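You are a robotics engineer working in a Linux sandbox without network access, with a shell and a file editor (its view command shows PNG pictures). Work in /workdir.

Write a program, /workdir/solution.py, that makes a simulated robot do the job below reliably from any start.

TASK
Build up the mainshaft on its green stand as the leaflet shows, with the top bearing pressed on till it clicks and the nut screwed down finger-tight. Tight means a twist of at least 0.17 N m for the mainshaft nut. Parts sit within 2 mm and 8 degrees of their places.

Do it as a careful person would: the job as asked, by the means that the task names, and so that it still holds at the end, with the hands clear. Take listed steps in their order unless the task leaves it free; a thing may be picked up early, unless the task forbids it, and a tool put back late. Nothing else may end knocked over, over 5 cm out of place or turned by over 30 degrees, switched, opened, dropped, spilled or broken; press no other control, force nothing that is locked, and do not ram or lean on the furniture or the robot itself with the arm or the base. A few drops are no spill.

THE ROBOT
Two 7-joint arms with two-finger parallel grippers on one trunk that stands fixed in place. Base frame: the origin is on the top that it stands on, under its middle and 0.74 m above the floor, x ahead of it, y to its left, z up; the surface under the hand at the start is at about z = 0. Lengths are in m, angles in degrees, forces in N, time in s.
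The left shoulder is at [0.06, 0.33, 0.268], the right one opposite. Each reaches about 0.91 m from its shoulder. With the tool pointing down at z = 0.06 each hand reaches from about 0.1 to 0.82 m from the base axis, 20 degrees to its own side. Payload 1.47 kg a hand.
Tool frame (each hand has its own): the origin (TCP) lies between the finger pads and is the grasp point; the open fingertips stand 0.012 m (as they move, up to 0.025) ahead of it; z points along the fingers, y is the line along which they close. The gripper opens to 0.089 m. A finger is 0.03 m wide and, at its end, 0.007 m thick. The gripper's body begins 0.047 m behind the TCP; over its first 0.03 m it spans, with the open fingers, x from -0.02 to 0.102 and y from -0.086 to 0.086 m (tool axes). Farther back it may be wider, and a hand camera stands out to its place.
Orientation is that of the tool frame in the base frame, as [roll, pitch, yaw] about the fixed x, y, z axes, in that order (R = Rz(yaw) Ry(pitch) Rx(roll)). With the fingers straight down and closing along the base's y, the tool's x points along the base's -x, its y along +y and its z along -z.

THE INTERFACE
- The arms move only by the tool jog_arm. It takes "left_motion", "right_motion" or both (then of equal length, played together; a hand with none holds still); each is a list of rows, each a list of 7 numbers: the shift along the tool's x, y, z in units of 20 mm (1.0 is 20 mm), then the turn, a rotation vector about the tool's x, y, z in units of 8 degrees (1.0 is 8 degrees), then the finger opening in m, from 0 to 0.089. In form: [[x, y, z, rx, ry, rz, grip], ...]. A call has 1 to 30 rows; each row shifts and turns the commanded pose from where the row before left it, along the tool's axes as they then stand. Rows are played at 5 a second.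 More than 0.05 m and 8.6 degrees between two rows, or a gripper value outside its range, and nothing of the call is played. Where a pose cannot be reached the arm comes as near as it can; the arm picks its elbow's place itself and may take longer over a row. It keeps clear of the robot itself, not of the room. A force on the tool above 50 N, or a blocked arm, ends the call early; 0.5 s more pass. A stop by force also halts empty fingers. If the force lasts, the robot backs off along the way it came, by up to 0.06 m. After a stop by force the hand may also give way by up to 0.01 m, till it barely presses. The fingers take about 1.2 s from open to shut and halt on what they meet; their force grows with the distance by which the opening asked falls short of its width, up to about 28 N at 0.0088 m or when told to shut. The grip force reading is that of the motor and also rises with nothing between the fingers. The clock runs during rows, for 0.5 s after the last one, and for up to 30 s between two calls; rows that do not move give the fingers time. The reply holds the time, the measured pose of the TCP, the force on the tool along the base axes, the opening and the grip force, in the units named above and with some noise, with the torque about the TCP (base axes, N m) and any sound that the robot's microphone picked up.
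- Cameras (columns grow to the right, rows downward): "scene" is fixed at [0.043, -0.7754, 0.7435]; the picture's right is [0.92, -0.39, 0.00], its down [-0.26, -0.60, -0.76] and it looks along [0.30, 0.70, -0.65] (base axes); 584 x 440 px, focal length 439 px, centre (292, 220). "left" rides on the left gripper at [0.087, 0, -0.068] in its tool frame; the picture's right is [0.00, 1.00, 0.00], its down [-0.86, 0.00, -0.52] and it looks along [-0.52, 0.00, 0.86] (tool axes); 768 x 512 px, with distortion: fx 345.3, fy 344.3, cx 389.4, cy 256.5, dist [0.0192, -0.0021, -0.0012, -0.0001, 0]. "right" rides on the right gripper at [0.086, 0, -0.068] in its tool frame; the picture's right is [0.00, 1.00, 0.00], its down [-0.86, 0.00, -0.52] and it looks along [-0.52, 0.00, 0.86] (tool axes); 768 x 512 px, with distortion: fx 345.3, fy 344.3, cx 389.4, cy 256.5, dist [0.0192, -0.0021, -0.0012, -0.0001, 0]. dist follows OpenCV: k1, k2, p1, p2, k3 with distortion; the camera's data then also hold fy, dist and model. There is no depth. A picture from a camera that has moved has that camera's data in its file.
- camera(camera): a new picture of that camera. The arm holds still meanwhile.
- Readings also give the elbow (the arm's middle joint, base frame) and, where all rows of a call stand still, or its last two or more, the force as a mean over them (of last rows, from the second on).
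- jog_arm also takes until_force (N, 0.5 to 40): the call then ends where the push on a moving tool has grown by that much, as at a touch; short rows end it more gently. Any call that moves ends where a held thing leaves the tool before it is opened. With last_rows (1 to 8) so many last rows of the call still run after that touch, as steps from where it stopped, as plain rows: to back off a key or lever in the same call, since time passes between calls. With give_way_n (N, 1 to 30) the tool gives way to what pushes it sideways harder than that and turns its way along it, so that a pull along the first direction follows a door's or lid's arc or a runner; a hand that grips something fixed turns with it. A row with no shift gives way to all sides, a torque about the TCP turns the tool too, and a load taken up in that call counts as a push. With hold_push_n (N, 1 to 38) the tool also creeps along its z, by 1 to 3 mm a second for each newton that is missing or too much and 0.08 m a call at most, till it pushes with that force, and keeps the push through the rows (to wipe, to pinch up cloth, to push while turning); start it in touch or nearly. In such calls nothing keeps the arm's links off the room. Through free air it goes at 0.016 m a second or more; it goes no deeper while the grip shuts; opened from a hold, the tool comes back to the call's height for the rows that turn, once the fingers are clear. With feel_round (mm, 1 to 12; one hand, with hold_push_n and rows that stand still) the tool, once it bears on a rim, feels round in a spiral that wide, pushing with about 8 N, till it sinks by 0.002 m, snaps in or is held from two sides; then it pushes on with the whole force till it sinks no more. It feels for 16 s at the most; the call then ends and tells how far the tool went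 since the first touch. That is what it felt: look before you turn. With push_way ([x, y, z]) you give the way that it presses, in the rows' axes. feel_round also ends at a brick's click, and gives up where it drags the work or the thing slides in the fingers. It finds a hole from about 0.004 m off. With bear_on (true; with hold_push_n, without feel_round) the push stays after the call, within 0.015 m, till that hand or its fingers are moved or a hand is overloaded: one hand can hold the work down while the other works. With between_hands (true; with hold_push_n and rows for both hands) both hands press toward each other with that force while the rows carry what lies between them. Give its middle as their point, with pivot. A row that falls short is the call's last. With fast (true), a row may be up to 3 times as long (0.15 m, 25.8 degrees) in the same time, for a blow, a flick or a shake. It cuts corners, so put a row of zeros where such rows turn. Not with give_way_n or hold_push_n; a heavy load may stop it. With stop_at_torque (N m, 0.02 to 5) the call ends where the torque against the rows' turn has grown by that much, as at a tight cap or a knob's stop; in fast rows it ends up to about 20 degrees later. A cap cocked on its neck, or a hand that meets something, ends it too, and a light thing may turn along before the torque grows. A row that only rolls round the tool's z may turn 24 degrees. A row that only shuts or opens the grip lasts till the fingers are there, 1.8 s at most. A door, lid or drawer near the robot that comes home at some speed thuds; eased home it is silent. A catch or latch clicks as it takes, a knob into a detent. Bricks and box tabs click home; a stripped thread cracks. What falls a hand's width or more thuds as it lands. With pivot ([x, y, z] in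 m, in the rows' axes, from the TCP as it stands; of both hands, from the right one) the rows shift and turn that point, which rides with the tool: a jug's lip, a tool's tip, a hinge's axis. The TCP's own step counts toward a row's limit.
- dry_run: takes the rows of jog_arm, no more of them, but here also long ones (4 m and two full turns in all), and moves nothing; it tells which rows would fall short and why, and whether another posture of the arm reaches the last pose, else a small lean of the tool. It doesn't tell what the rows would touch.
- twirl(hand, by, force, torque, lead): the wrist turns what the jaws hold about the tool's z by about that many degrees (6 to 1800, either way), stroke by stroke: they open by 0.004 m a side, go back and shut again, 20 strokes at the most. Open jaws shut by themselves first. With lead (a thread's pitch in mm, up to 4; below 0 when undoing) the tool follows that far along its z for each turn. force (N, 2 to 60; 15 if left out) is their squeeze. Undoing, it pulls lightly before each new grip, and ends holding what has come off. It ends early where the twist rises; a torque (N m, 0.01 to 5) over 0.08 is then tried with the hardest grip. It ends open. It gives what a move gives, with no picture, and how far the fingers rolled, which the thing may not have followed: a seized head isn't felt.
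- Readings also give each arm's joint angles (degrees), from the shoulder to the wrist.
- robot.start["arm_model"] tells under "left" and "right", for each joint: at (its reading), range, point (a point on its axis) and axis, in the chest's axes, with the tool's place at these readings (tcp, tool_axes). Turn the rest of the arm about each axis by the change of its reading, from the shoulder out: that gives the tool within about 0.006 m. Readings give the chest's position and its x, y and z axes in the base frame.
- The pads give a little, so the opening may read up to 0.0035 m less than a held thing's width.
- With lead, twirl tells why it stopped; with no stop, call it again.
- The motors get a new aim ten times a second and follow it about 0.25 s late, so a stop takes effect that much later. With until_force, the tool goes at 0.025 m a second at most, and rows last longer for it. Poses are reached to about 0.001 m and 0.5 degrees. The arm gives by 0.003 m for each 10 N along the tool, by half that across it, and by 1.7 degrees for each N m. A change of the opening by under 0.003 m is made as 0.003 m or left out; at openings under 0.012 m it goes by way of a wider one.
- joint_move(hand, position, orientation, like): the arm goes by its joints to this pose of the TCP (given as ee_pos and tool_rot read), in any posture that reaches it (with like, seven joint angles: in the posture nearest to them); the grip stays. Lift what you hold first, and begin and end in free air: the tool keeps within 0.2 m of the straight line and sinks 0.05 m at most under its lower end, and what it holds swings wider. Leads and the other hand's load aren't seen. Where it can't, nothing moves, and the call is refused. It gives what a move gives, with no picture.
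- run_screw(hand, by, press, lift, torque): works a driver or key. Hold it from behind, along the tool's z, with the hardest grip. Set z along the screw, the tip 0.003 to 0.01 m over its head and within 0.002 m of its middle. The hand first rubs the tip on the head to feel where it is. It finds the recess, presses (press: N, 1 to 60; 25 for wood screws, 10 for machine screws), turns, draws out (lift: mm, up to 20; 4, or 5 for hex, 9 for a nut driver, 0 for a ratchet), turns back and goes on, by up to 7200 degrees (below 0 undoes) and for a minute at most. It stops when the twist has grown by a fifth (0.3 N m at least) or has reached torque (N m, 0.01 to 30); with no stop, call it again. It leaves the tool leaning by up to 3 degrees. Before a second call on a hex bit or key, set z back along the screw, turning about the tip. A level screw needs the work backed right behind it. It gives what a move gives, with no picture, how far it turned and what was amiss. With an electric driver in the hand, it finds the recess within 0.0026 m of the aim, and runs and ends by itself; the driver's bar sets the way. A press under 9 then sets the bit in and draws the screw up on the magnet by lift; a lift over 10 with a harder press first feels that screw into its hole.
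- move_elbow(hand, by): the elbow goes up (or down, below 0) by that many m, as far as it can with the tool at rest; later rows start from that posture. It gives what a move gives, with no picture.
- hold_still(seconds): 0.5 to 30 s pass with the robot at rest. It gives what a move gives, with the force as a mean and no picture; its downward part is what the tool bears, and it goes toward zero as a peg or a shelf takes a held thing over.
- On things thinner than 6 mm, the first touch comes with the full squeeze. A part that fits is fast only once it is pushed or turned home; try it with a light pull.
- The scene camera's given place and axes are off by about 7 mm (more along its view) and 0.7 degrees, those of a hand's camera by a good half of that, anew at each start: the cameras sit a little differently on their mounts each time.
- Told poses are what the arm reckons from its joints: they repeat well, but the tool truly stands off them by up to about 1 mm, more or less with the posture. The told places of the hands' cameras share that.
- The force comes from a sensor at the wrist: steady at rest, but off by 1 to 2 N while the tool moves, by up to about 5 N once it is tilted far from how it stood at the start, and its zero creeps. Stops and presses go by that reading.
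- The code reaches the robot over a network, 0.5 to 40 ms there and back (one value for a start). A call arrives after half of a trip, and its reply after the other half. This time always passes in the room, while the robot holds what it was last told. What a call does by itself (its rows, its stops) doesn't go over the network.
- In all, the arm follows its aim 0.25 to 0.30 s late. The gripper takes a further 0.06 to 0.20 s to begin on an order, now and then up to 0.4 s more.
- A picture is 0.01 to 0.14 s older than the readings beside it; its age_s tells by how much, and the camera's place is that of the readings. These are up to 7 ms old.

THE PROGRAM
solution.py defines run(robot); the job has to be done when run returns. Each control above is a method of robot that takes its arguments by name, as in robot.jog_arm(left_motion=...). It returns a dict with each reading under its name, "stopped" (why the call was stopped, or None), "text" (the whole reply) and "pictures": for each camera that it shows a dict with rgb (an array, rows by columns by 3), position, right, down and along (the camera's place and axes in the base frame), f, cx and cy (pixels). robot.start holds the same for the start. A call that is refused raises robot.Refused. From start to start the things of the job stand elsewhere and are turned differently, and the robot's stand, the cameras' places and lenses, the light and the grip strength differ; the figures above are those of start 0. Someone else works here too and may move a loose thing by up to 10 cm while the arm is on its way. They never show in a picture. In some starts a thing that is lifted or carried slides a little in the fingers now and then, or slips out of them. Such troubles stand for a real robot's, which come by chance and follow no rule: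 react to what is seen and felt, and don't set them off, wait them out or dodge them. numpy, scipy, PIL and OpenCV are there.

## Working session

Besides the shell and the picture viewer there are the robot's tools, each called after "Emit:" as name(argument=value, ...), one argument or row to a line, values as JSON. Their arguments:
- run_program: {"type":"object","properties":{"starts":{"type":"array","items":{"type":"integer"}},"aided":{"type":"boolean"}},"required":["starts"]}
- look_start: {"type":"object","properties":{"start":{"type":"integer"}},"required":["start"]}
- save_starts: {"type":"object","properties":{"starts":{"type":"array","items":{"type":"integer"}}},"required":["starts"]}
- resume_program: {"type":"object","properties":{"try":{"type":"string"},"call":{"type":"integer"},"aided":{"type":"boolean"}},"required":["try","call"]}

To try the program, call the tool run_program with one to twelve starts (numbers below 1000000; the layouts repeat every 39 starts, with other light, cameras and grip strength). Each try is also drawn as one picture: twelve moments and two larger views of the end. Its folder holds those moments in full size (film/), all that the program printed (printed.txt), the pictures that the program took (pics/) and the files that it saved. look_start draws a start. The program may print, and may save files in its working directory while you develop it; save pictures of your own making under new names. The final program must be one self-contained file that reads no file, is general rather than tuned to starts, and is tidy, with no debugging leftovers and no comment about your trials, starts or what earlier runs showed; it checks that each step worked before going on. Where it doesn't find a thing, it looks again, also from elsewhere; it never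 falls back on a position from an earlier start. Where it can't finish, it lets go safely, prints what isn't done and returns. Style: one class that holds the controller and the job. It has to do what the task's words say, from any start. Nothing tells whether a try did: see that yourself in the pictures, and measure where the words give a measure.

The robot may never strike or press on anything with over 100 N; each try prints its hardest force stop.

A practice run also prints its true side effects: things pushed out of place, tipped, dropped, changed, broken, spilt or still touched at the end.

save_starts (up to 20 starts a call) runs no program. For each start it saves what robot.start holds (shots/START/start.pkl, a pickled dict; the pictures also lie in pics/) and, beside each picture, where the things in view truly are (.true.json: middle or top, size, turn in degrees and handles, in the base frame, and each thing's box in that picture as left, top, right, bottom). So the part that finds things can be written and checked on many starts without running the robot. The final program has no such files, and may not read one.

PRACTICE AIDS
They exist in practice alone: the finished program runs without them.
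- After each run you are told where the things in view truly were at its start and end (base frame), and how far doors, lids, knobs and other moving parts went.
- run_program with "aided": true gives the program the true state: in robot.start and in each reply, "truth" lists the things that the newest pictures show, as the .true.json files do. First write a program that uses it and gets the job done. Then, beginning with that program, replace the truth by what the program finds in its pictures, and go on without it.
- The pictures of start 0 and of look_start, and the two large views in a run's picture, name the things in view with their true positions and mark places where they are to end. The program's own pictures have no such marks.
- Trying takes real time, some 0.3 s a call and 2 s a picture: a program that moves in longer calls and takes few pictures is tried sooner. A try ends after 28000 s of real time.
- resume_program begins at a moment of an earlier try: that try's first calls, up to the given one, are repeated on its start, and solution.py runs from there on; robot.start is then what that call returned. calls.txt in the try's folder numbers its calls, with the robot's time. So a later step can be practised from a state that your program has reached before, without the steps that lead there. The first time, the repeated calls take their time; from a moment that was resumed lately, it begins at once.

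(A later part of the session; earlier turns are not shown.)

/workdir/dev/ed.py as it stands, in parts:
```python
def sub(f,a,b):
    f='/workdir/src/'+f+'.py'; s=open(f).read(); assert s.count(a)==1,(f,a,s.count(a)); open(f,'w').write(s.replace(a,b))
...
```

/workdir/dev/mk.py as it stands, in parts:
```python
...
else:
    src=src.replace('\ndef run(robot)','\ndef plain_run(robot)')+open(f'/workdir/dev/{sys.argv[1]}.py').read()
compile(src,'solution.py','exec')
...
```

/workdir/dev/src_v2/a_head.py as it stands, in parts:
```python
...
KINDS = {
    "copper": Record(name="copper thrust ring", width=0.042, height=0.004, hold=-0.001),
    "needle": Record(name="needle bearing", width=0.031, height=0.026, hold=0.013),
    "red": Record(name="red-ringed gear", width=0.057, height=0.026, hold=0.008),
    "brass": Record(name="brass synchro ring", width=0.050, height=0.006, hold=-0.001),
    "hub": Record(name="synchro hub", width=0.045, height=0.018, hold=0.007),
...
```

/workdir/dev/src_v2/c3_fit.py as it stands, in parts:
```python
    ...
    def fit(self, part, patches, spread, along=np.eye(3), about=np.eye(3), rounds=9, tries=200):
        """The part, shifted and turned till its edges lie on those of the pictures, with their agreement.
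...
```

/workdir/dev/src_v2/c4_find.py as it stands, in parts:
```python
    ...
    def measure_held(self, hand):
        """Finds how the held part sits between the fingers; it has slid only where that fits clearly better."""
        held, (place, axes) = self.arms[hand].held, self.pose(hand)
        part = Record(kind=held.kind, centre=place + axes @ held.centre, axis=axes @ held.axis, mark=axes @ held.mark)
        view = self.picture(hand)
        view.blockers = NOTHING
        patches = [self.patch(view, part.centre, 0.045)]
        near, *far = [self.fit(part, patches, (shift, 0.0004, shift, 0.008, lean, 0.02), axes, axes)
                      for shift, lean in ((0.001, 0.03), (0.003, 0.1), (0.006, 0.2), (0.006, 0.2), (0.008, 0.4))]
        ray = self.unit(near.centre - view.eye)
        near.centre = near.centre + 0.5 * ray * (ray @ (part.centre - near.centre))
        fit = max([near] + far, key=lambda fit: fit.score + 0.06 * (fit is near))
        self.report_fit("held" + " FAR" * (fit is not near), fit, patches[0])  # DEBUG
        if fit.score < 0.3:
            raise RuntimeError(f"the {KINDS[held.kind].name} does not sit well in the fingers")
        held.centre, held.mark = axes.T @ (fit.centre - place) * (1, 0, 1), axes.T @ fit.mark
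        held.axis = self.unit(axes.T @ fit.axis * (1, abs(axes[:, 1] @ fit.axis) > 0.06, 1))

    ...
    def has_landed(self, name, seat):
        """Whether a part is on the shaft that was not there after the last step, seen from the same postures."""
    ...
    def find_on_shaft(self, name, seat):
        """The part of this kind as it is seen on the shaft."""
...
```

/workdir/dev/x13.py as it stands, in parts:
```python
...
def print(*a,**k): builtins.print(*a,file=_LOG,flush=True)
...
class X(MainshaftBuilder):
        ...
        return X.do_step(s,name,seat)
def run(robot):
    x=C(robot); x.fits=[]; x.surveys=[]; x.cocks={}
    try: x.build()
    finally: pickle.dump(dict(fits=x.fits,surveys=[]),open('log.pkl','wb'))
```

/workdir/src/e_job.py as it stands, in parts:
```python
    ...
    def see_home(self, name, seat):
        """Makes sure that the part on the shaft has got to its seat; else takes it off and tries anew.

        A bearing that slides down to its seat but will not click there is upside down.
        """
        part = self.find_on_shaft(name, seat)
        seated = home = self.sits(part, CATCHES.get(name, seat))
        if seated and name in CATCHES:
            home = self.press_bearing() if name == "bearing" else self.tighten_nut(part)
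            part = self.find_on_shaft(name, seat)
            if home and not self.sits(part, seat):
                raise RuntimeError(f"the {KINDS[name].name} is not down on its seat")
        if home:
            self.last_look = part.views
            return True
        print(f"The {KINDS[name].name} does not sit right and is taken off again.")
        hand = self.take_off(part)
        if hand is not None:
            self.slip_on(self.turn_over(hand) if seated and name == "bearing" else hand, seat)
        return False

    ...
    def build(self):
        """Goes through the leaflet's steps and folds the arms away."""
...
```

View /workdir/m.png

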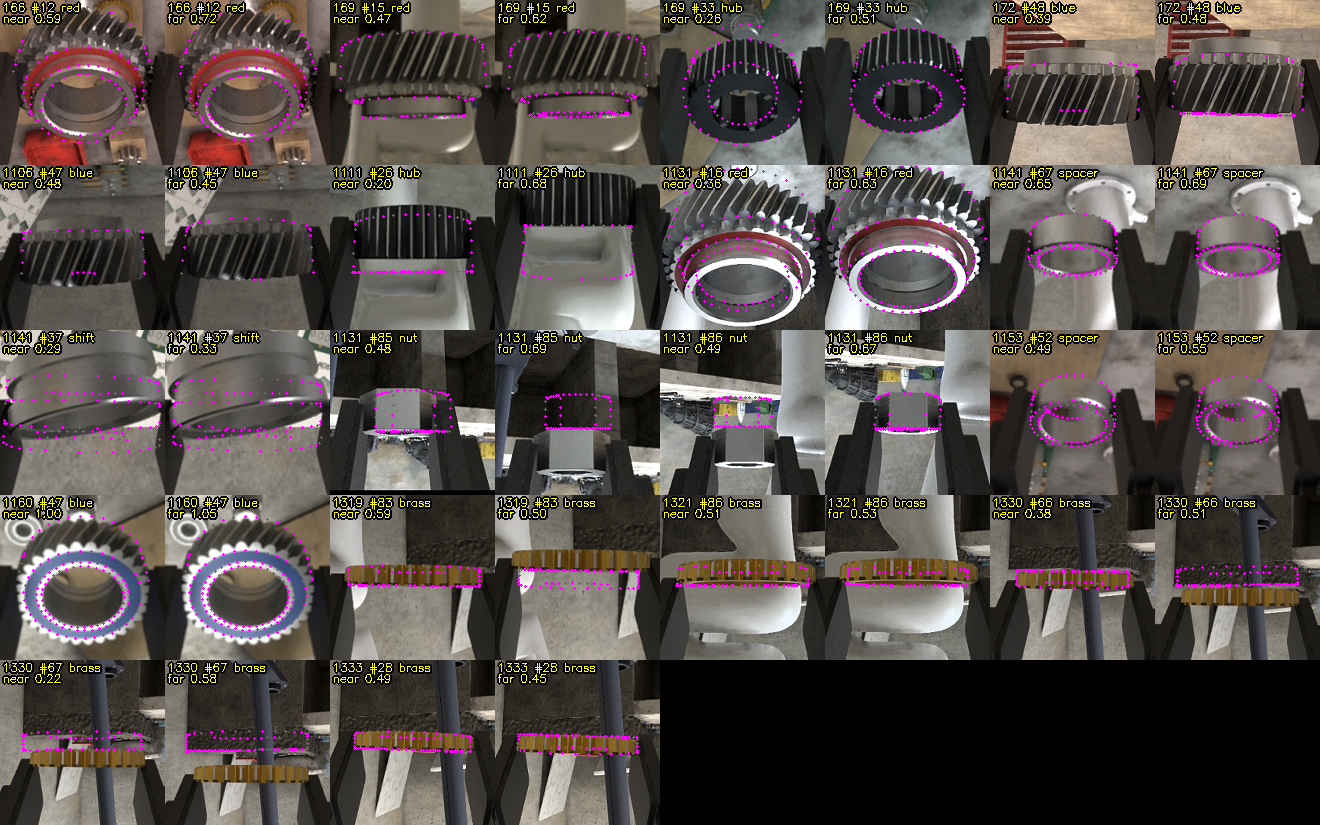

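```bash
cd /workdir; cat dev/mk.py; cat > /tmp/e.py <<'E'
import sys; sys.path.insert(0,'/workdir/dev')
from ed import *
sub('c4_find','''        fit = max([near] + far, key=lambda fit: fit.score + 0.06 * (fit is near))
''','''        fit = max([near] + far, key=lambda fit: fit.score + 0.06 * (fit is near)
                  - 40 * max(np.linalg.norm(fit.centre - part.centre) - 0.008, 0))
''')
sub('c4_find','''it has slid only where that fits clearly better."""''','''the farther it is to have slid, the better it must fit."""''')
sub('e_job','''        part = self.find_on_shaft(name, seat)
        seated = home''','''        part = self.find_on_shaft(name, seat)
        if part.score < 0.42 - 0.08 * (name == "hub") and not self.has_landed(name, seat):
            self.on_the_shaft = False
            raise RuntimeError(f"the {KINDS[name].name} is not on the shaft")
        seated = home''')
E
cat dev/ed.py; python /tmp/e.py; grep -n "must fit" -A1 src/c4_find.py; awk 'length>120{print FILENAME": "FNR}' src/*.py; ls dev/x*
```

```text
import sys,os,re
src=''.join(open(f'/workdir/src/{f}').read() for f in sorted(os.listdir('/workdir/src')) if f.endswith('.py'))
if sys.argv[1]=='final':
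    src=''.join(l for l in src.splitlines(True) if '# DEBUG' not in l)
else:
    src=src.replace('\ndef run(robot)','\ndef plain_run(robot)')+open(f'/workdir/dev/{sys.argv[1]}.py').read()
compile(src,'solution.py','exec')
open('/workdir/solution.py','w').write(src); print(len(src.splitlines()),'lines')
def sub(f,a,b):
    f='/workdir/src/'+f+'.py'; s=open(f).read(); assert s.count(a)==1,(f,a,s.count(a)); open(f,'w').write(s.replace(a,b))
def between(f,a,b,new):
    f='/workdir/src/'+f+'.py'; s=open(f).read(); i=s.index(a); j=s.index(b,i); open(f,'w').write(s[:i]+new+s[j:])
312:        """Finds how the held part sits between the fingers; the farther it is to have slid, the better it must fit."""
313-        held, (place, axes) = self.arms[hand].held, self.pose(hand)
src/c4_find.py: 361
src/c4_find.py: 392
src/e_job.py: 260
src/e_job.py: 369
dev/x1.py
dev/x10.py
dev/x11.py
dev/x12.py
dev/x13.py
dev/x2.py
dev/x3.py
dev/x4.py
dev/x5.py
dev/x5_tail.py
dev/x6.py
dev/x6_tail.py
dev/x7.py
dev/x8.py
dev/x8_tail.py
dev/x9.py
```

```bash
cd /workdir; python - <<'E'
s=open('dev/x13.py').read()
i=s.index('def run(robot):')
s=s[:i]+'''class P(X):
    def fetch(s,name):
        if name in ('needle','hub','shift','spacer','washer','nut','brass','bearing') and len(s.needed) not in s.cocks:
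            s.cocks[len(s.needed)]=1; print('PHANTOM',name); s.on_the_shaft=True; return None
        return X.fetch(s,name)
    def slip_on(s,h,seat):
        if h: X.slip_on(s,h,seat)
    def recover(s):
        was=s.surveyed and all(a.held is None for a in s.arms.values()) and s.ph!=len(s.needed); s.ph=len(s.needed)
        X.recover(s); s.surveyed=was and len(s.needed) in s.cocks
def run(robot):
    import os
    x=(C if int(os.getcwd().split('start')[-1])<1400 else P)(robot); x.fits=[]; x.surveys=[]; x.cocks={}; x.ph=None
    try: x.build()
    finally: pickle.dump(dict(fits=x.fits,surveys=[]),open('log.pkl','wb'))
'''
open('dev/x14.py','w').write(s)
E
python dev/mk.py x14
```

```text
1986 lines
```

Emit:
run_program(
  starts=[1330,1338,1345,1352,1401,1412],
)

```text
start 1330: the program ran to its end; ended at 1282 s after 834 calls; force stops 0; side effects: none; picture: runs/061_start1330/film.png
truly, at the start (base frame, m): copper thrust ring middle [0.24, -0.22, 0.019], turned -90.0 degrees; needle bearing middle [0.078, 0.036, 0.013], turned -30.0 degrees; red-ringed gear middle [0.429, 0.189, 0.022], turned 107.0 degrees; brass synchro ring middle [0.25, 0.021, 0.02], turned -59.0 degrees; synchro hub middle [0.136, -0.479, 0.009], turned 108.0 degrees; grooved shift sleeve middle [0.169, -0.12, 0.012], turned 104.0 degrees; brass synchro ring middle [0.325, -0.305, 0.02], turned -24.0 degrees; needle bearing middle [0.286, -0.519, 0.013], turned 174.0 degrees; blue-ringed gear middle [0.103, -0.242, 0.013], turned 83.0 degrees; yellow-ringed gear middle [0.416, -0.078, 0.009], turned -144.0 degrees; distance sleeve middle [0.203, 0.19, 0.011], turned 123.0 degrees; green-ringed gear middle [0.396, -0.181, 0.017], turned 159.0 degrees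; black lock washer middle [0.341, 0.188, 0.019], turned 51.0 degrees; mainshaft bearing middle [0.408, -0.434, 0.015], turned -18.0 degrees; mainshaft nut middle [0.451, 0.011, 0.016], turned -106.0 degrees; left gear board middle [0.338, 0.103, 0.009], turned -92.0 degrees
truly, at the end (base frame, m): red-ringed gear middle [0.28, -0.099, 0.071], turned 95.0 degrees; synchro hub middle [0.28, -0.1, 0.093], turned -148.0 degrees; grooved shift sleeve middle [0.279, -0.1, 0.093], turned 161.0 degrees; brass synchro ring middle [0.28, -0.102, 0.105], turned 21.0 degrees; needle bearing middle [0.286, -0.519, 0.013], turned 174.0 degrees; blue-ringed gear middle [0.103, -0.242, 0.013], turned 83.0 degrees; yellow-ringed gear middle [0.416, -0.078, 0.009], turned -144.0 degrees; distance sleeve middle [0.203, 0.19, 0.011], turned 123.0 degrees; green-ringed gear middle [0.396, -0.181, 0.017], turned 159.0 degrees; black lock washer middle [0.341, 0.188, 0.019], turned 51.0 degrees; mainshaft bearing middle [0.408, -0.434, 0.015], turned -18.0 degrees; mainshaft nut middle [0.451, 0.011, 0.016], turned -106.0 degrees

start 1338: the program ran to its end; ended at 1420 s after 900 calls; force stops 0; side effects: none; picture: runs/061_start1338/film.png
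truly, at the start (base frame, m): copper thrust ring middle [0.247, -0.138, 0.019], turned -86.0 degrees; needle bearing middle [0.429, 0.011, 0.013], turned 93.0 degrees; red-ringed gear middle [0.446, 0.188, 0.022], turned 102.0 degrees; brass synchro ring middle [0.24, 0.12, 0.02], turned -57.0 degrees; synchro hub middle [0.338, -0.001, 0.016], turned 101.0 degrees; grooved shift sleeve middle [0.101, 0.025, 0.012], turned 70.0 degrees; brass synchro ring middle [0.338, -0.217, 0.02], turned -20.0 degrees; needle bearing middle [0.289, -0.343, 0.022], turned 28.0 degrees; blue-ringed gear middle [0.222, -0.366, 0.017], turned 24.0 degrees; yellow-ringed gear middle [0.049, 0.216, 0.009], turned -4.0 degrees; distance sleeve middle [0.389, 0.074, 0.013], turned -98.0 degrees; green-ringed gear middle [0.411, -0.155, 0.017], turned 145.0 degrees; black lock washer middle [0.325, 0.29, 0.019], turned 53.0 degrees; mainshaft bearing middle [0.101, -0.183, 0.007], turned 152.0 degrees; mainshaft nut middle [0.392, 0.273, 0.016], turned 63.0 degrees; mainshaft leaflet middle [0.59, -0.029, 0.133], turned -90.0 degrees
truly, at the end (base frame, m): red-ringed gear middle [0.281, 0.0, 0.071], turned 83.0 degrees; synchro hub middle [0.28, 0.0, 0.093], turned 92.0 degrees; grooved shift sleeve middle [0.28, -0.001, 0.093], turned 118.0 degrees; brass synchro ring middle [0.28, 0.0, 0.105], turned 138.0 degrees; needle bearing middle [0.289, -0.343, 0.022], turned 28.0 degrees; blue-ringed gear middle [0.222, -0.366, 0.017], turned 24.0 degrees; yellow-ringed gear middle [0.049, 0.216, 0.009], turned -4.0 degrees; distance sleeve middle [0.389, 0.074, 0.013], turned -98.0 degrees; green-ringed gear middle [0.411, -0.155, 0.017], turned 145.0 degrees; black lock washer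 middle [0.325, 0.29, 0.019], turned 53.0 degrees; mainshaft bearing middle [0.101, -0.183, 0.007], turned 152.0 degrees; mainshaft nut middle [0.392, 0.273, 0.016], turned 63.0 degrees; pump cover middle [0.29, 0.58, 0.069], turned -90.0 degrees; wooden gear block middle [0.26, 0.41, 0.013], turned -90.0 degrees

start 1345: the program ran to its end; ended at 1894 s after 1195 calls; force stops 0; side effects: none; picture: runs/061_start1345/film.png
truly, at the start (base frame, m): copper thrust ring middle [0.19, -0.17, 0.019], turned -90.0 degrees; needle bearing middle [0.313, 0.181, 0.022], turned 160.0 degrees; red-ringed gear middle [0.101, 0.006, 0.013], turned 127.0 degrees; brass synchro ring middle [0.194, 0.07, 0.02], turned -59.0 degrees; synchro hub middle [0.342, -0.386, 0.016], turned -144.0 degrees; grooved shift sleeve middle [0.356, 0.026, 0.021], turned -82.0 degrees; brass synchro ring middle [0.275, -0.255, 0.02], turned -24.0 degrees; needle bearing middle [0.401, -0.114, 0.013], turned 137.0 degrees; blue-ringed gear middle [0.078, -0.212, 0.013], turned 177.0 degrees; yellow-ringed gear middle [0.1, 0.14, 0.009], turned 163.0 degrees; distance sleeve middle [0.13, -0.072, 0.006], turned -82.0 degrees; green-ringed gear middle [0.409, -0.297, 0.014], turned 8.0 degrees; black lock washer middle [0.284, 0.238, 0.019], turned 51.0 degrees; mainshaft bearing middle [0.24, -0.445, 0.007], turned 43.0 degrees; mainshaft nut middle [0.348, -0.058, 0.007], turned -130.0 degrees; mainshaft leaflet middle [0.56, -0.05, 0.133], turned -93.0 degrees
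truly, at the end (base frame, m): red-ringed gear middle [0.23, -0.05, 0.071], turned 88.0 degrees; brass synchro ring middle [0.232, -0.051, 0.105], turned -149.0 degrees; synchro hub middle [0.23, -0.05, 0.093], turned -31.0 degrees; grooved shift sleeve middle [0.231, -0.05, 0.093], turned 97.0 degrees; needle bearing middle [0.401, -0.114, 0.013], turned 137.0 degrees; blue-ringed gear middle [0.078, -0.212, 0.013], turned 177.0 degrees; yellow-ringed gear middle [0.1, 0.14, 0.009], turned 163.0 degrees; distance sleeve middle [0.13, -0.072, 0.006], turned -82.0 degrees; green-ringed gear middle [0.409, -0.297, 0.014], turned 8.0 degrees; mainshaft bearing middle [0.24, -0.445, 0.007], turned 43.0 degrees; mainshaft nut middle [0.348, -0.058, 0.007], turned -130.0 degrees

start 1352: the program ran to its end; ended at 1792 s after 1122 calls; force stops 0; side effects: none; picture: runs/061_start1352/film.png
truly, at the start (base frame, m): copper thrust ring middle [0.211, -0.079, 0.019], turned -95.0 degrees; needle bearing middle [0.404, 0.13, 0.018], turned 56.0 degrees; red-ringed gear middle [0.388, 0.206, 0.022], turned 24.0 degrees; brass synchro ring middle [0.19, 0.17, 0.02], turned -57.0 degrees; synchro hub middle [0.397, -0.219, 0.018], turned 145.0 degrees; grooved shift sleeve middle [0.275, 0.17, 0.021], turned -35.0 degrees; brass synchro ring middle [0.289, -0.172, 0.02], turned -29.0 degrees; needle bearing middle [0.322, -0.311, 0.018], turned 136.0 degrees; blue-ringed gear middle [0.17, -0.193, 0.022], turned -39.0 degrees; yellow-ringed gear middle [0.119, 0.025, 0.009], turned -86.0 degrees; distance sleeve middle [0.157, 0.326, 0.015], turned -63.0 degrees; green-ringed gear middle [0.3, -0.066, 0.017], turned 57.0 degrees; black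 lock washer middle [0.275, 0.34, 0.019], turned 53.0 degrees; mainshaft bearing middle [0.113, -0.09, 0.007], turned 101.0 degrees; mainshaft nut middle [0.34, 0.03, 0.007], turned -176.0 degrees; mainshaft leaflet middle [0.573, 0.067, 0.133], turned -90.0 degrees
truly, at the end (base frame, m): needle bearing middle [0.404, 0.13, 0.018], turned 56.0 degrees; red-ringed gear middle [0.23, 0.051, 0.071], turned -1.0 degrees; brass synchro ring middle [0.23, 0.051, 0.105], turned 171.0 degrees; synchro hub middle [0.23, 0.05, 0.093], turned 150.0 degrees; grooved shift sleeve middle [0.23, 0.051, 0.093], turned 56.0 degrees; blue-ringed gear middle [0.17, -0.193, 0.022], turned -39.0 degrees; yellow-ringed gear middle [0.119, 0.025, 0.009], turned -86.0 degrees; distance sleeve middle [0.157, 0.326, 0.015], turned -63.0 degrees; green-ringed gear middle [0.3, -0.066, 0.017], turned 57.0 degrees; black lock washer middle [0.275, 0.34, 0.019], turned 53.0 degrees; mainshaft bearing middle [0.113, -0.09, 0.007], turned 101.0 degrees; mainshaft nut middle [0.34, 0.03, 0.007], turned -176.0 degrees; pump cover middle [0.24, 0.63, 0.069], turned -90.0 degrees; flange nut middle [0.24, 0.574, 0.082], turned -90.0 degrees

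start 1401: the program ran to its end; ended at 1307 s after 849 calls; force stops 0; side effects: none; picture: runs/061_start1401/film.png
truly, at the start (base frame, m): copper thrust ring middle [0.24, -0.17, 0.019], turned -90.0 degrees; needle bearing middle [0.381, -0.021, 0.013], turned 5.0 degrees; red-ringed gear middle [0.431, 0.194, 0.022], turned -152.0 degrees; brass synchro ring middle [0.256, 0.07, 0.02], turned -56.0 degrees; synchro hub middle [0.393, -0.138, 0.018], turned -40.0 degrees; grooved shift sleeve middle [0.125, -0.086, 0.012], turned -120.0 degrees; brass synchro ring middle [0.325, -0.255, 0.02], turned -24.0 degrees; needle bearing middle [0.443, -0.008, 0.013], turned 156.0 degrees; blue-ringed gear middle [0.128, -0.24, 0.013], turned -33.0 degrees; yellow-ringed gear middle [0.085, 0.154, 0.009], turned 8.0 degrees; distance sleeve middle [0.157, 0.089, 0.006], turned -112.0 degrees; green-ringed gear middle [0.329, -0.433, 0.008], turned -128.0 degrees; black lock washer middle [0.338, 0.241, 0.019], turned 54.0 degrees; mainshaft bearing middle [0.433, -0.207, 0.016], turned 88.0 degrees; mainshaft nut middle [0.218, 0.163, 0.016], turned -27.0 degrees
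truly, at the end (base frame, m): needle bearing middle [0.28, -0.05, 0.097], turned 27.0 degrees; red-ringed gear middle [0.28, -0.05, 0.071], turned 173.0 degrees; synchro hub middle [0.393, -0.138, 0.018], turned -40.0 degrees; grooved shift sleeve middle [0.28, -0.051, 0.093], turned -63.0 degrees; brass synchro ring middle [0.28, -0.051, 0.105], turned 84.0 degrees; blue-ringed gear middle [0.128, -0.24, 0.013], turned -33.0 degrees; yellow-ringed gear middle [0.085, 0.154, 0.009], turned 8.0 degrees; distance sleeve middle [0.157, 0.089, 0.006], turned -112.0 degrees; green-ringed gear middle [0.329, -0.433, 0.008], turned -128.0 degrees; black lock washer middle [0.338, 0.241, 0.019], turned 54.0 degrees; mainshaft bearing middle [0.433, -0.207, 0.016], turned 88.0 degrees; mainshaft nut middle [0.218, 0.163, 0.016], turned -27.0 degrees; flange nut middle [0.29, 0.586, 0.082], turned -90.0 degrees; pump cover middle [0.29, 0.53, 0.069], turned -90.0 degrees; flange nut middle [0.29, 0.474, 0.082], turned -90.0 degrees

start 1412: the program ran to its end; ended at 1241 s after 837 calls; force stops 0; side effects: none; picture: runs/061_start1412/film.png
truly, at the start (base frame, m): copper thrust ring middle [0.253, -0.233, 0.019], turned -88.0 degrees; needle bearing middle [0.102, 0.096, 0.013], turned 144.0 degrees; red-ringed gear middle [0.186, 0.214, 0.019], turned 163.0 degrees; brass synchro ring middle [0.24, 0.02, 0.02], turned -57.0 degrees; grooved shift sleeve middle [0.296, 0.115, 0.021], turned -89.0 degrees; brass synchro ring middle [0.341, -0.314, 0.02], turned -22.0 degrees; needle bearing middle [0.39, -0.141, 0.013], turned -146.0 degrees; blue-ringed gear middle [0.412, -0.402, 0.022], turned 105.0 degrees; yellow-ringed gear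 middle [0.422, -0.066, 0.009], turned 42.0 degrees; distance sleeve middle [0.389, 0.196, 0.015], turned -141.0 degrees; green-ringed gear middle [0.167, -0.133, 0.008], turned -54.0 degrees; black lock washer middle [0.325, 0.19, 0.019], turned 53.0 degrees; mainshaft bearing middle [0.443, -0.324, 0.016], turned 83.0 degrees; mainshaft nut middle [0.139, -0.029, 0.007], turned 7.0 degrees; mainshaft leaflet middle [0.6, -0.124, 0.133], turned -90.0 degrees; left gear board middle [0.325, 0.105, 0.009], turned -90.0 degrees
truly, at the end (base frame, m): red-ringed gear middle [0.28, -0.101, 0.071], turned -169.0 degrees; synchro hub middle [0.143, -0.405, 0.009], turned 140.0 degrees; grooved shift sleeve middle [0.278, -0.102, 0.093], turned -136.0 degrees; brass synchro ring middle [0.28, -0.099, 0.105], turned -28.0 degrees; needle bearing middle [0.28, -0.1, 0.097], turned -131.0 degrees; blue-ringed gear middle [0.412, -0.402, 0.022], turned 105.0 degrees; yellow-ringed gear middle [0.422, -0.066, 0.009], turned 42.0 degrees; distance sleeve middle [0.389, 0.196, 0.015], turned -141.0 degrees; green-ringed gear middle [0.167, -0.133, 0.008], turned -54.0 degrees; black lock washer middle [0.325, 0.19, 0.019], turned 53.0 degrees; mainshaft bearing middle [0.443, -0.324, 0.016], turned 83.0 degrees; mainshaft nut middle [0.139, -0.029, 0.007], turned 7.0 degrees
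```

```bash
cd /workdir; for s in 1401 1412; do echo == $s; grep -E "PHANTOM|on shaft|change|Mishap|does not|Not done" runs/061_start$s/log.txt | uniq -f1 | cut -c1-110 | head -24; done; for s in 1330 1338 1345 1352; do echo == $s; grep -E "COCKED|REAL|Mishap|put down|heard|does not|change|FAR" runs/061_start$s/log.txt | cut -c1-70 | tr '\n' ';' ; echo; done
```

```text
== 1401
  #3 on shaft -1.5 1.1/0.85 copper [279.  -49.2  54.5] tilt 2 score 0.85
PHANTOM needle
  #5 on shaft 8.4 1.7/0.26 needle [281.5 -50.2  79.4] tilt 5 score 0.31
change needle 0.053 [0.061, 0.053]
Mishap: the needle bearing is not on the shaft.
  #10 on shaft 1.1 0.5/0.65 needle [279.4 -49.6  72.1] tilt 1 score 0.65
  #15 on shaft 1.9 0.6/0.82 red [280.9 -49.8  72.9] tilt 4 score 0.82
PHANTOM brass
  #17 on shaft 5.9 1.1/0.24 brass [281.5 -50.1  86.9] tilt 3 score 0.29
change brass 0.048 [0.064, 0.053]
Mishap: the brass synchro ring is not on the shaft.
  #22 on shaft 1.3 0.8/0.76 brass [280.7 -49.5  82.3] tilt 2 score 0.76
PHANTOM hub
  #24 on shaft -1.7 1.8/-0.09 hub [278.8 -50.9  91.3] tilt 1 score 0.49
PHANTOM shift
  #26 on shaft 1.9 0.6/0.26 shift [279.9 -50.5  94.9] tilt 3 score 0.26
change shift 0.035 [0.043, 0.038]
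Mishap: the shift sleeve is not on the shaft.
  #31 on shaft 0.4 1.4/0.63 shift [281.1 -51.4  93.4] tilt 3 score 0.63
PHANTOM brass
  #33 on shaft -3.2 0.5/-0.20 brass [280.2 -49.9 101.8] tilt 16 score 0.10
change brass 0.062 [0.077, 0.066]
Mishap: the brass synchro ring is not on the shaft.
  #38 on shaft 1.6 1.0/0.68 brass [279.6 -50.7 106.6] tilt 9 score 0.73
== 1412
  #3 on shaft -1.4 0.7/0.91 copper [ 280.2 -100.2   54.6] tilt 2 score 0.91
PHANTOM needle
  #5 on shaft 5.2 0.6/0.37 needle [ 279.9 -100.3   76.2] tilt 2 score 0.37
change needle 0.035 [0.065, 0.047]
Mishap: the needle bearing is not on the shaft.
  #10 on shaft 1.5 0.6/0.66 needle [279.7 -99.3  72.5] tilt 3 score 0.66
  #15 on shaft -0.2 0.8/0.83 red [ 279.7 -100.6   70.8] tilt 2 score 0.83
PHANTOM brass
  #17 on shaft 2.0 1.1/0.17 brass [ 280.1 -100.8   83. ] tilt 1 score 0.29
change brass 0.044 [0.049, 0.052]
Mishap: the brass synchro ring is not on the shaft.
  #22 on shaft 0.8 1.2/0.70 brass [280.7 -99.8  81.8] tilt 1 score 0.70
PHANTOM hub
  #24 on shaft -1.7 2.5/-0.36 hub [278.3 -99.8  91.3] tilt 6 score 0.46
PHANTOM shift
  #26 on shaft 0.3 1.1/0.23 shift [280.6 -97.4  93.3] tilt 1 score 0.23
change shift 0.066 [0.066, 0.086]
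Mishap: the shift sleeve is not on the shaft.
  #31 on shaft -0.2 2.5/0.58 shift [ 278.6 -100.1   92.8] tilt 1 score 0.65
PHANTOM brass
  #33 on shaft 0.0 4.6/-0.27 brass [ 277.6 -102.   105. ] tilt 15 score 0.13
change brass 0.072 [0.082, 0.072]
Mishap: the brass synchro ring is not on the shaft.
  #38 on shaft 2.1 2.9/0.66 brass [280.1 -96.9 107.1] tilt 14 score 0.78
== 1330
Mishap: the brass synchro ring slipped out of the fingers.;change brass 0.414 [0.414, 0.455];COCKED;REAL;  #29 held FAR brass [ 284.6 -101.4  259. ] tilt 3 score 0.41;  #30 held FAR brass [ 280.6 -100.4  263.5] tilt 4 score 0.57;COCKED;The brass synchro ring does not sit right and is taken off again.;  #33 held FAR brass [277.5 -95.7 260.7] tilt 5 score 0.65;  #35 held FAR brass [ 279.8 -100.3  261.6] tilt 1 score 0.66;  #36 held FAR brass [279.9 -99.3 261.1] tilt 0 score 0.66;  put down pitch 52 r 273.0 94.7 44.2 TOUCH F [-0.5, -0.2, -0.4] 0.02 ;COCKED;REAL;COCKED;REAL;  #61 held FAR shift [ 281.5 -100.3  260.3] tilt 3 score 0.35;COCKED;The shift sleeve does not sit right and is taken off again.;COCKED;COCKED;Mishap: enough.;
== 1338
Mishap: the synchro hub is not where it was seen.;  put down pitch -0 r 372.4 176.6 39.0 TOUCH F [0.2, 0.5, -0.4] 0.01 w;COCKED;COCKED;REAL;  #39 held FAR shift [277.4  -3.6 267.8] tilt 3 score 0.42;  put down pitch 44 l 108.3 -86.3 43.3 TOUCH F [0.0, 0.2, -1.3] 0.04 w;COCKED;COCKED;COCKED;The shift sleeve does not sit right and is taken off again.;  #57 held FAR shift [277.3  -0.6 258.1] tilt 7 score 0.43;  #66 held FAR brass [280.2  -0.5 262.1] tilt 0 score 0.63;COCKED;COCKED;The brass synchro ring does not sit right and is taken off again.;   ['heard: thud'] 1251.9;Mishap: the brass synchro ring slipped out of the fingers.;change brass 0.063 [0.085, 0.124];Mishap: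 enough.;
== 1345
   ['heard: thud'] 180.2;Mishap: the needle bearing slipped out of the fingers.;Mishap: the needle bearing is not where it was seen.;COCKED;REAL;  #27 held FAR brass [230.5 -48.3 265.9] tilt 13 score 0.39;  #28 held FAR brass [229.3 -50.8 259. ] tilt 7 score 0.41;COCKED;The brass synchro ring does not sit right and is taken off again.;REAL;Mishap: the shift sleeve does not sit well in the fingers.;  put down pitch 47 r 346.9 -210.7 50.8 TOUCH F [0.1, 0.6, -1.6] 0.04 ;Mishap: the shift sleeve does not sit well in the fingers.;  put down pitch 47 r 322.7 123.9 50.8 TOUCH F [-0.2, 0.6, 0.0] 0.04 w;REAL;  #60 held FAR shift [228.4 -52.5 260.5] tilt 11 score 0.63;  #64 held FAR shift [227.6 -58.  269. ] tilt 1 score 0.45;COCKED;REAL;COCKED;The shift sleeve does not sit right and is taken off again.;  #74 held FAR shift [225.5 -57.1 264.1] tilt 10 score 0.22;Mishap: the shift sleeve does not sit well in the fingers.;  put down pitch 47 r 83.7 -139.5 45.3 TOUCH F [-0.6, 0.3, -3.0] 0.05 ;COCKED;REAL;Mishap: the brass synchro ring slipped out of the fingers.;change brass 0.594 [0.594, 0.869];REAL;COCKED;Mishap: enough.;
== 1352
  #12 held FAR red [232.1  52.2 261.2] tilt 0 score 0.67;COCKED;REAL;  #26 held FAR brass [227.5  56.4 269. ] tilt 4 score 0.39;Mishap: the brass synchro ring does not sit well in the fingers.;  put down pitch 48 l 390.2 56.8 38.1 TOUCH F [0.3, -0.1, 0.8] 0.02 w ;COCKED;REAL;COCKED;REAL;Mishap: the shift sleeve does not sit well in the fingers.;  put down pitch 48 l 59.4 131.5 42.2 TOUCH F [-0.3, 0.1, -0.7] 0.0 w ;Mishap: the shift sleeve does not sit well in the fingers.;  put down pitch 48 l 321.7 227.3 51.6 TOUCH F [-0.3, 0.7, -1.6] 0.04 ;The shift sleeve does not sit right and is taken off again.;Mishap: the shift sleeve does not sit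 well in the fingers.;  put down pitch 49 l 83.5 132.4 42.7 TOUCH F [0.0, 0.5, -0.7] 0.04 w ;Mishap: the brass synchro ring does not sit well in the fingers.;  put down pitch 48 l 319.7 227.9 48.1 TOUCH F [-0.2, 0.7, -0.1] 0.05 ;COCKED;Mishap: enough.;
```

```bash
cd /workdir; grep -B16 -A3 "heard: thud'\] 1251" runs/061_start1338/log.txt | cut -c1-170; echo; grep -B8 -A2 "Mishap: the brass synchro ring slipped" runs/061_start1345/log.txt runs/061_start1330/log.txt | cut -c30-190; grep -h "change hub\|change washer\|change nut" runs/*/log.txt | tail -30
```

```text
  #66 held FAR brass [280.2  -0.5 262.1] tilt 0 score 0.63
     held [14.5  0.  22.5] -> [14.9 -0.  21.7] pitch 47.7 -> 47.3
COCKED
  #67 on shaft 1.7 1.4/0.74 brass [279.1  -0.1 106.7] tilt 1 score 0.74
  #68 on shaft 1.7 1.4/0.74 brass [279.1  -0.1 106.7] tilt 1 score 0.74
COCKING brass
take off left [-0.7  0.  -0.7] -0.73 0.98 [ 81. -15.   1. 135. -49.  74. -63.]
  STOP 1212.9 stopped in row 1 (left hand): the held thing left the tool; the commanded pose is now the measured one
  closed l 271.9 -3.0 135.9 stopped in row 1 (left hand): the held thing left the tool; the commanded pose is now the measured one F [0.3, 0.5, 2.4] 0.01 w 0.0376 0.1 
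COCKED
  #69 on shaft 1.0 2.6/0.77 brass [281.4  -1.8 106. ] tilt 3 score 0.77
  #70 on shaft 1.0 2.6/0.77 brass [281.4  -1.8 106. ] tilt 3 score 0.77
The brass synchro ring does not sit right and is taken off again.
take off right [-0.8  0.  -0.6] -0.73 1.1 [ 63.  25.  -0.  81. -10. 120. -14.]
  closed r 283.9 4.8 132.3  F [-1.5, -0.6, 3.1] 0.19 w 0.0496 27.7 
  STOP 1251.9 stopped (right hand): the held thing left the tool; the commanded pose is now the measured one
   ['heard: thud'] 1251.9
Mishap: the brass synchro ring slipped out of the fingers.
== brass 1253.1
change brass 0.063 [0.085, 0.124]

#85 on shaft 4.0 7.7/0.11 brass [229.7 -42.2 109. ] tilt 3 score 0.84
#86 on shaft 4.0 7.7/0.11 brass [229.7 -42.2 109. ] tilt 3 score 0.84
AL
ke off right [-0.8 -0.  -0.6] -0.73 0.98 [ 48.  11.  -0. 102.  14. 112.  18.]
closed r 235.7 -39.0 132.8  F [0.1, 0.3, 1.3] 0.03 w 0.05 28.1 
#87 held brass [228.8 -50.6 261.4] tilt 4 score 0.67
   held [12.8 -0.  21.1] -> [13.7 -0.  21.9] pitch 50.4 -> 49.0
STOP 1789.8 stopped in row 5 (right hand): the held thing left the tool; the commanded pose is now the measured one
shap: the brass synchro ring slipped out of the fingers.
 brass 1792.9
ange brass 0.594 [0.594, 0.869]

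 brass 290.2
an left 135 0 0.018 0.05 [ 58. -11.  -0. 148.   0.  42.  13.]
#18 sight brass [250.4  21.8  20. ] tilt 1 score 0.97
#19 sight brass [250.1  21.7  20.1] tilt 1 score 0.99
closed l 250.3 22.2 39.1  F [-0.3, 0.2, 1.0] 0.01 w 0.0488 27.7 
#20 held brass [280.3 -99.5 262.6] tilt 0 score 0.92
   held [ 0.2  0.  19.1] -> [ 0.2 -0.  18.5] pitch 0.1 -> 0.0
STOP 309.9 stopped in row 5 (left hand): the held thing left the tool; the commanded pose is now the measured one
shap: the brass synchro ring slipped out of the fingers.
 brass 313.2
ange brass 0.414 [0.414, 0.455]
change washer 0.027 [0.032, 0.036]
change washer 0.912 [1.024, 0.912]
change nut 0.037 [0.057, 0.061]
change nut 0.718 [0.718, 0.859]
change hub 0.054 [0.054, 0.056]
change hub 0.701 [0.757, 0.729]
change washer 0.041 [0.068, 0.043]
change washer 0.037 [0.079, 0.041]
change washer 0.929 [0.929, 0.957]
change nut 0.051 [0.085, 0.079]
change nut 0.029 [0.035, 0.039]
change nut 0.602 [0.773, 0.766]
change hub 0.049 [0.078, 0.052]
change hub 0.047 [0.06, 0.067]
change hub 0.704 [0.763, 0.704]
change washer 0.037 [0.052, 0.047]
change washer 0.038 [0.039, 0.04]
change washer 0.062 [0.073, 0.062]
change washer 0.96 [0.977, 0.96]
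change nut 0.024 [0.029, 0.043]
change nut 0.022 [0.022, 0.039]
change nut 0.729 [0.729, 0.819]
change washer 0.784 [1.131, 1.272]
change washer 0.042 [0.082, 0.042]
change washer 0.037 [0.037, 0.048]
change washer 0.046 [0.048, 0.071]
change washer 0.037 [0.051, 0.04]
change washer 0.036 [0.043, 0.053]
change washer 0.039 [0.052, 0.039]
change washer 0.031 [0.04, 0.034]
```

```bash
cd /workdir; python dev/mk.py final; cp solution.py dev/final_v3.py; rm -rf dev/src_v3; cp -r src dev/src_v3; md5sum solution.py; awk 'length>120{print FNR}' solution.py; grep -nE "DEBUG|dbg|report|peek|pickle|open\(" solution.py; python -m pyflakes solution.py 2>&1 | head; diff dev/final_v2.py solution.py; ls runs | sed 's/.*start//' | sort -n | uniq | awk '$1>=230 && $1<1000' | tr '\n' ' '
```

```text
1867 lines
5821bf01c14e2dacde318ccd30ed0c6a  solution.py
python3.13: No module named pyflakes
1159c1159
<         """Finds how the held part sits between the fingers; it has slid only where that fits clearly better."""
---
>         """Finds how the held part sits between the fingers; the farther it is to have slid, the better it must fit."""
1169c1169,1170
<         fit = max([near] + far, key=lambda fit: fit.score + 0.06 * (fit is near))
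---
>         fit = max([near] + far, key=lambda fit: fit.score + 0.06 * (fit is near)
>                   - 40 * max(np.linalg.norm(fit.centre - part.centre) - 0.008, 0))
1575,1579c1576,1584
<         """The lowest height to which the palm lets a held part's underside go down the shaft."""
<         lean, slope, depth = -held.axis[0], -held.axis[2], held.centre[2] + PALM
<         if depth * lean - (0.02 + held.centre[0]) * slope > 0.016:
<             return seat - 0.002
<         room = min((depth - 0.008 * abs(lean)) / slope - 0.004, 0.07)
---
>         """The lowest height to which the palm and the box behind it let a held part's underside go down the shaft."""
>         lean, slope = -held.axis[0], -held.axis[2]
>         (palm_x, _, palm_z), (box_x, _, box_z) = held.centre - [(-0.02, 0, -PALM), BOX_BALLS[0][:3]]
>         if palm_z * lean - palm_x * slope < 0.016:
>             room = min((palm_z - 0.008 * abs(lean)) / slope - 0.004, 0.07)
>         elif box_z * lean - box_x * slope < 0.035:
>             room = box_z * slope + box_x * lean - 0.015
>         else:
>             room = SHAFT_TOP
1629c1634
<             return self.underside(hand) < seat + 0.0045
---
>             return self.underside(hand) < max(seat + 0.0045, deepest + 0.0015)
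1708c1713
<             for pitch in (0, 41, 47, 53):
---
>             for pitch in (0, 41, 47, 53, 59, 65):
1712,1713c1717,1719
<                     place = corner - axes @ (0.014 * (pitch > 0), 0, self.tip_reach(kind.width))
<                     cost = (pitch > 0) * (0.5 + abs(lean - 45) / 20) + 6 * abs(axes[:, 1] @ part.axis)
---
>                     inset = max(pitch - 50, 0) / 6000
>                     place = corner - axes @ (0.014 * (pitch > 0), 0, self.tip_reach(kind.width) - inset)
>                     cost = (pitch > 0) * (0.5 + max(lean - 48, 3 * (48 - lean)) / 20) + 6 * abs(axes[:, 1] @ part.axis)
1769a1776,1778
>         if part.score < 0.42 - 0.08 * (name == "hub") and not self.has_landed(name, seat):
>             self.on_the_shaft = False
>             raise RuntimeError(f"the {KINDS[name].name} is not on the shaft")
232 
```

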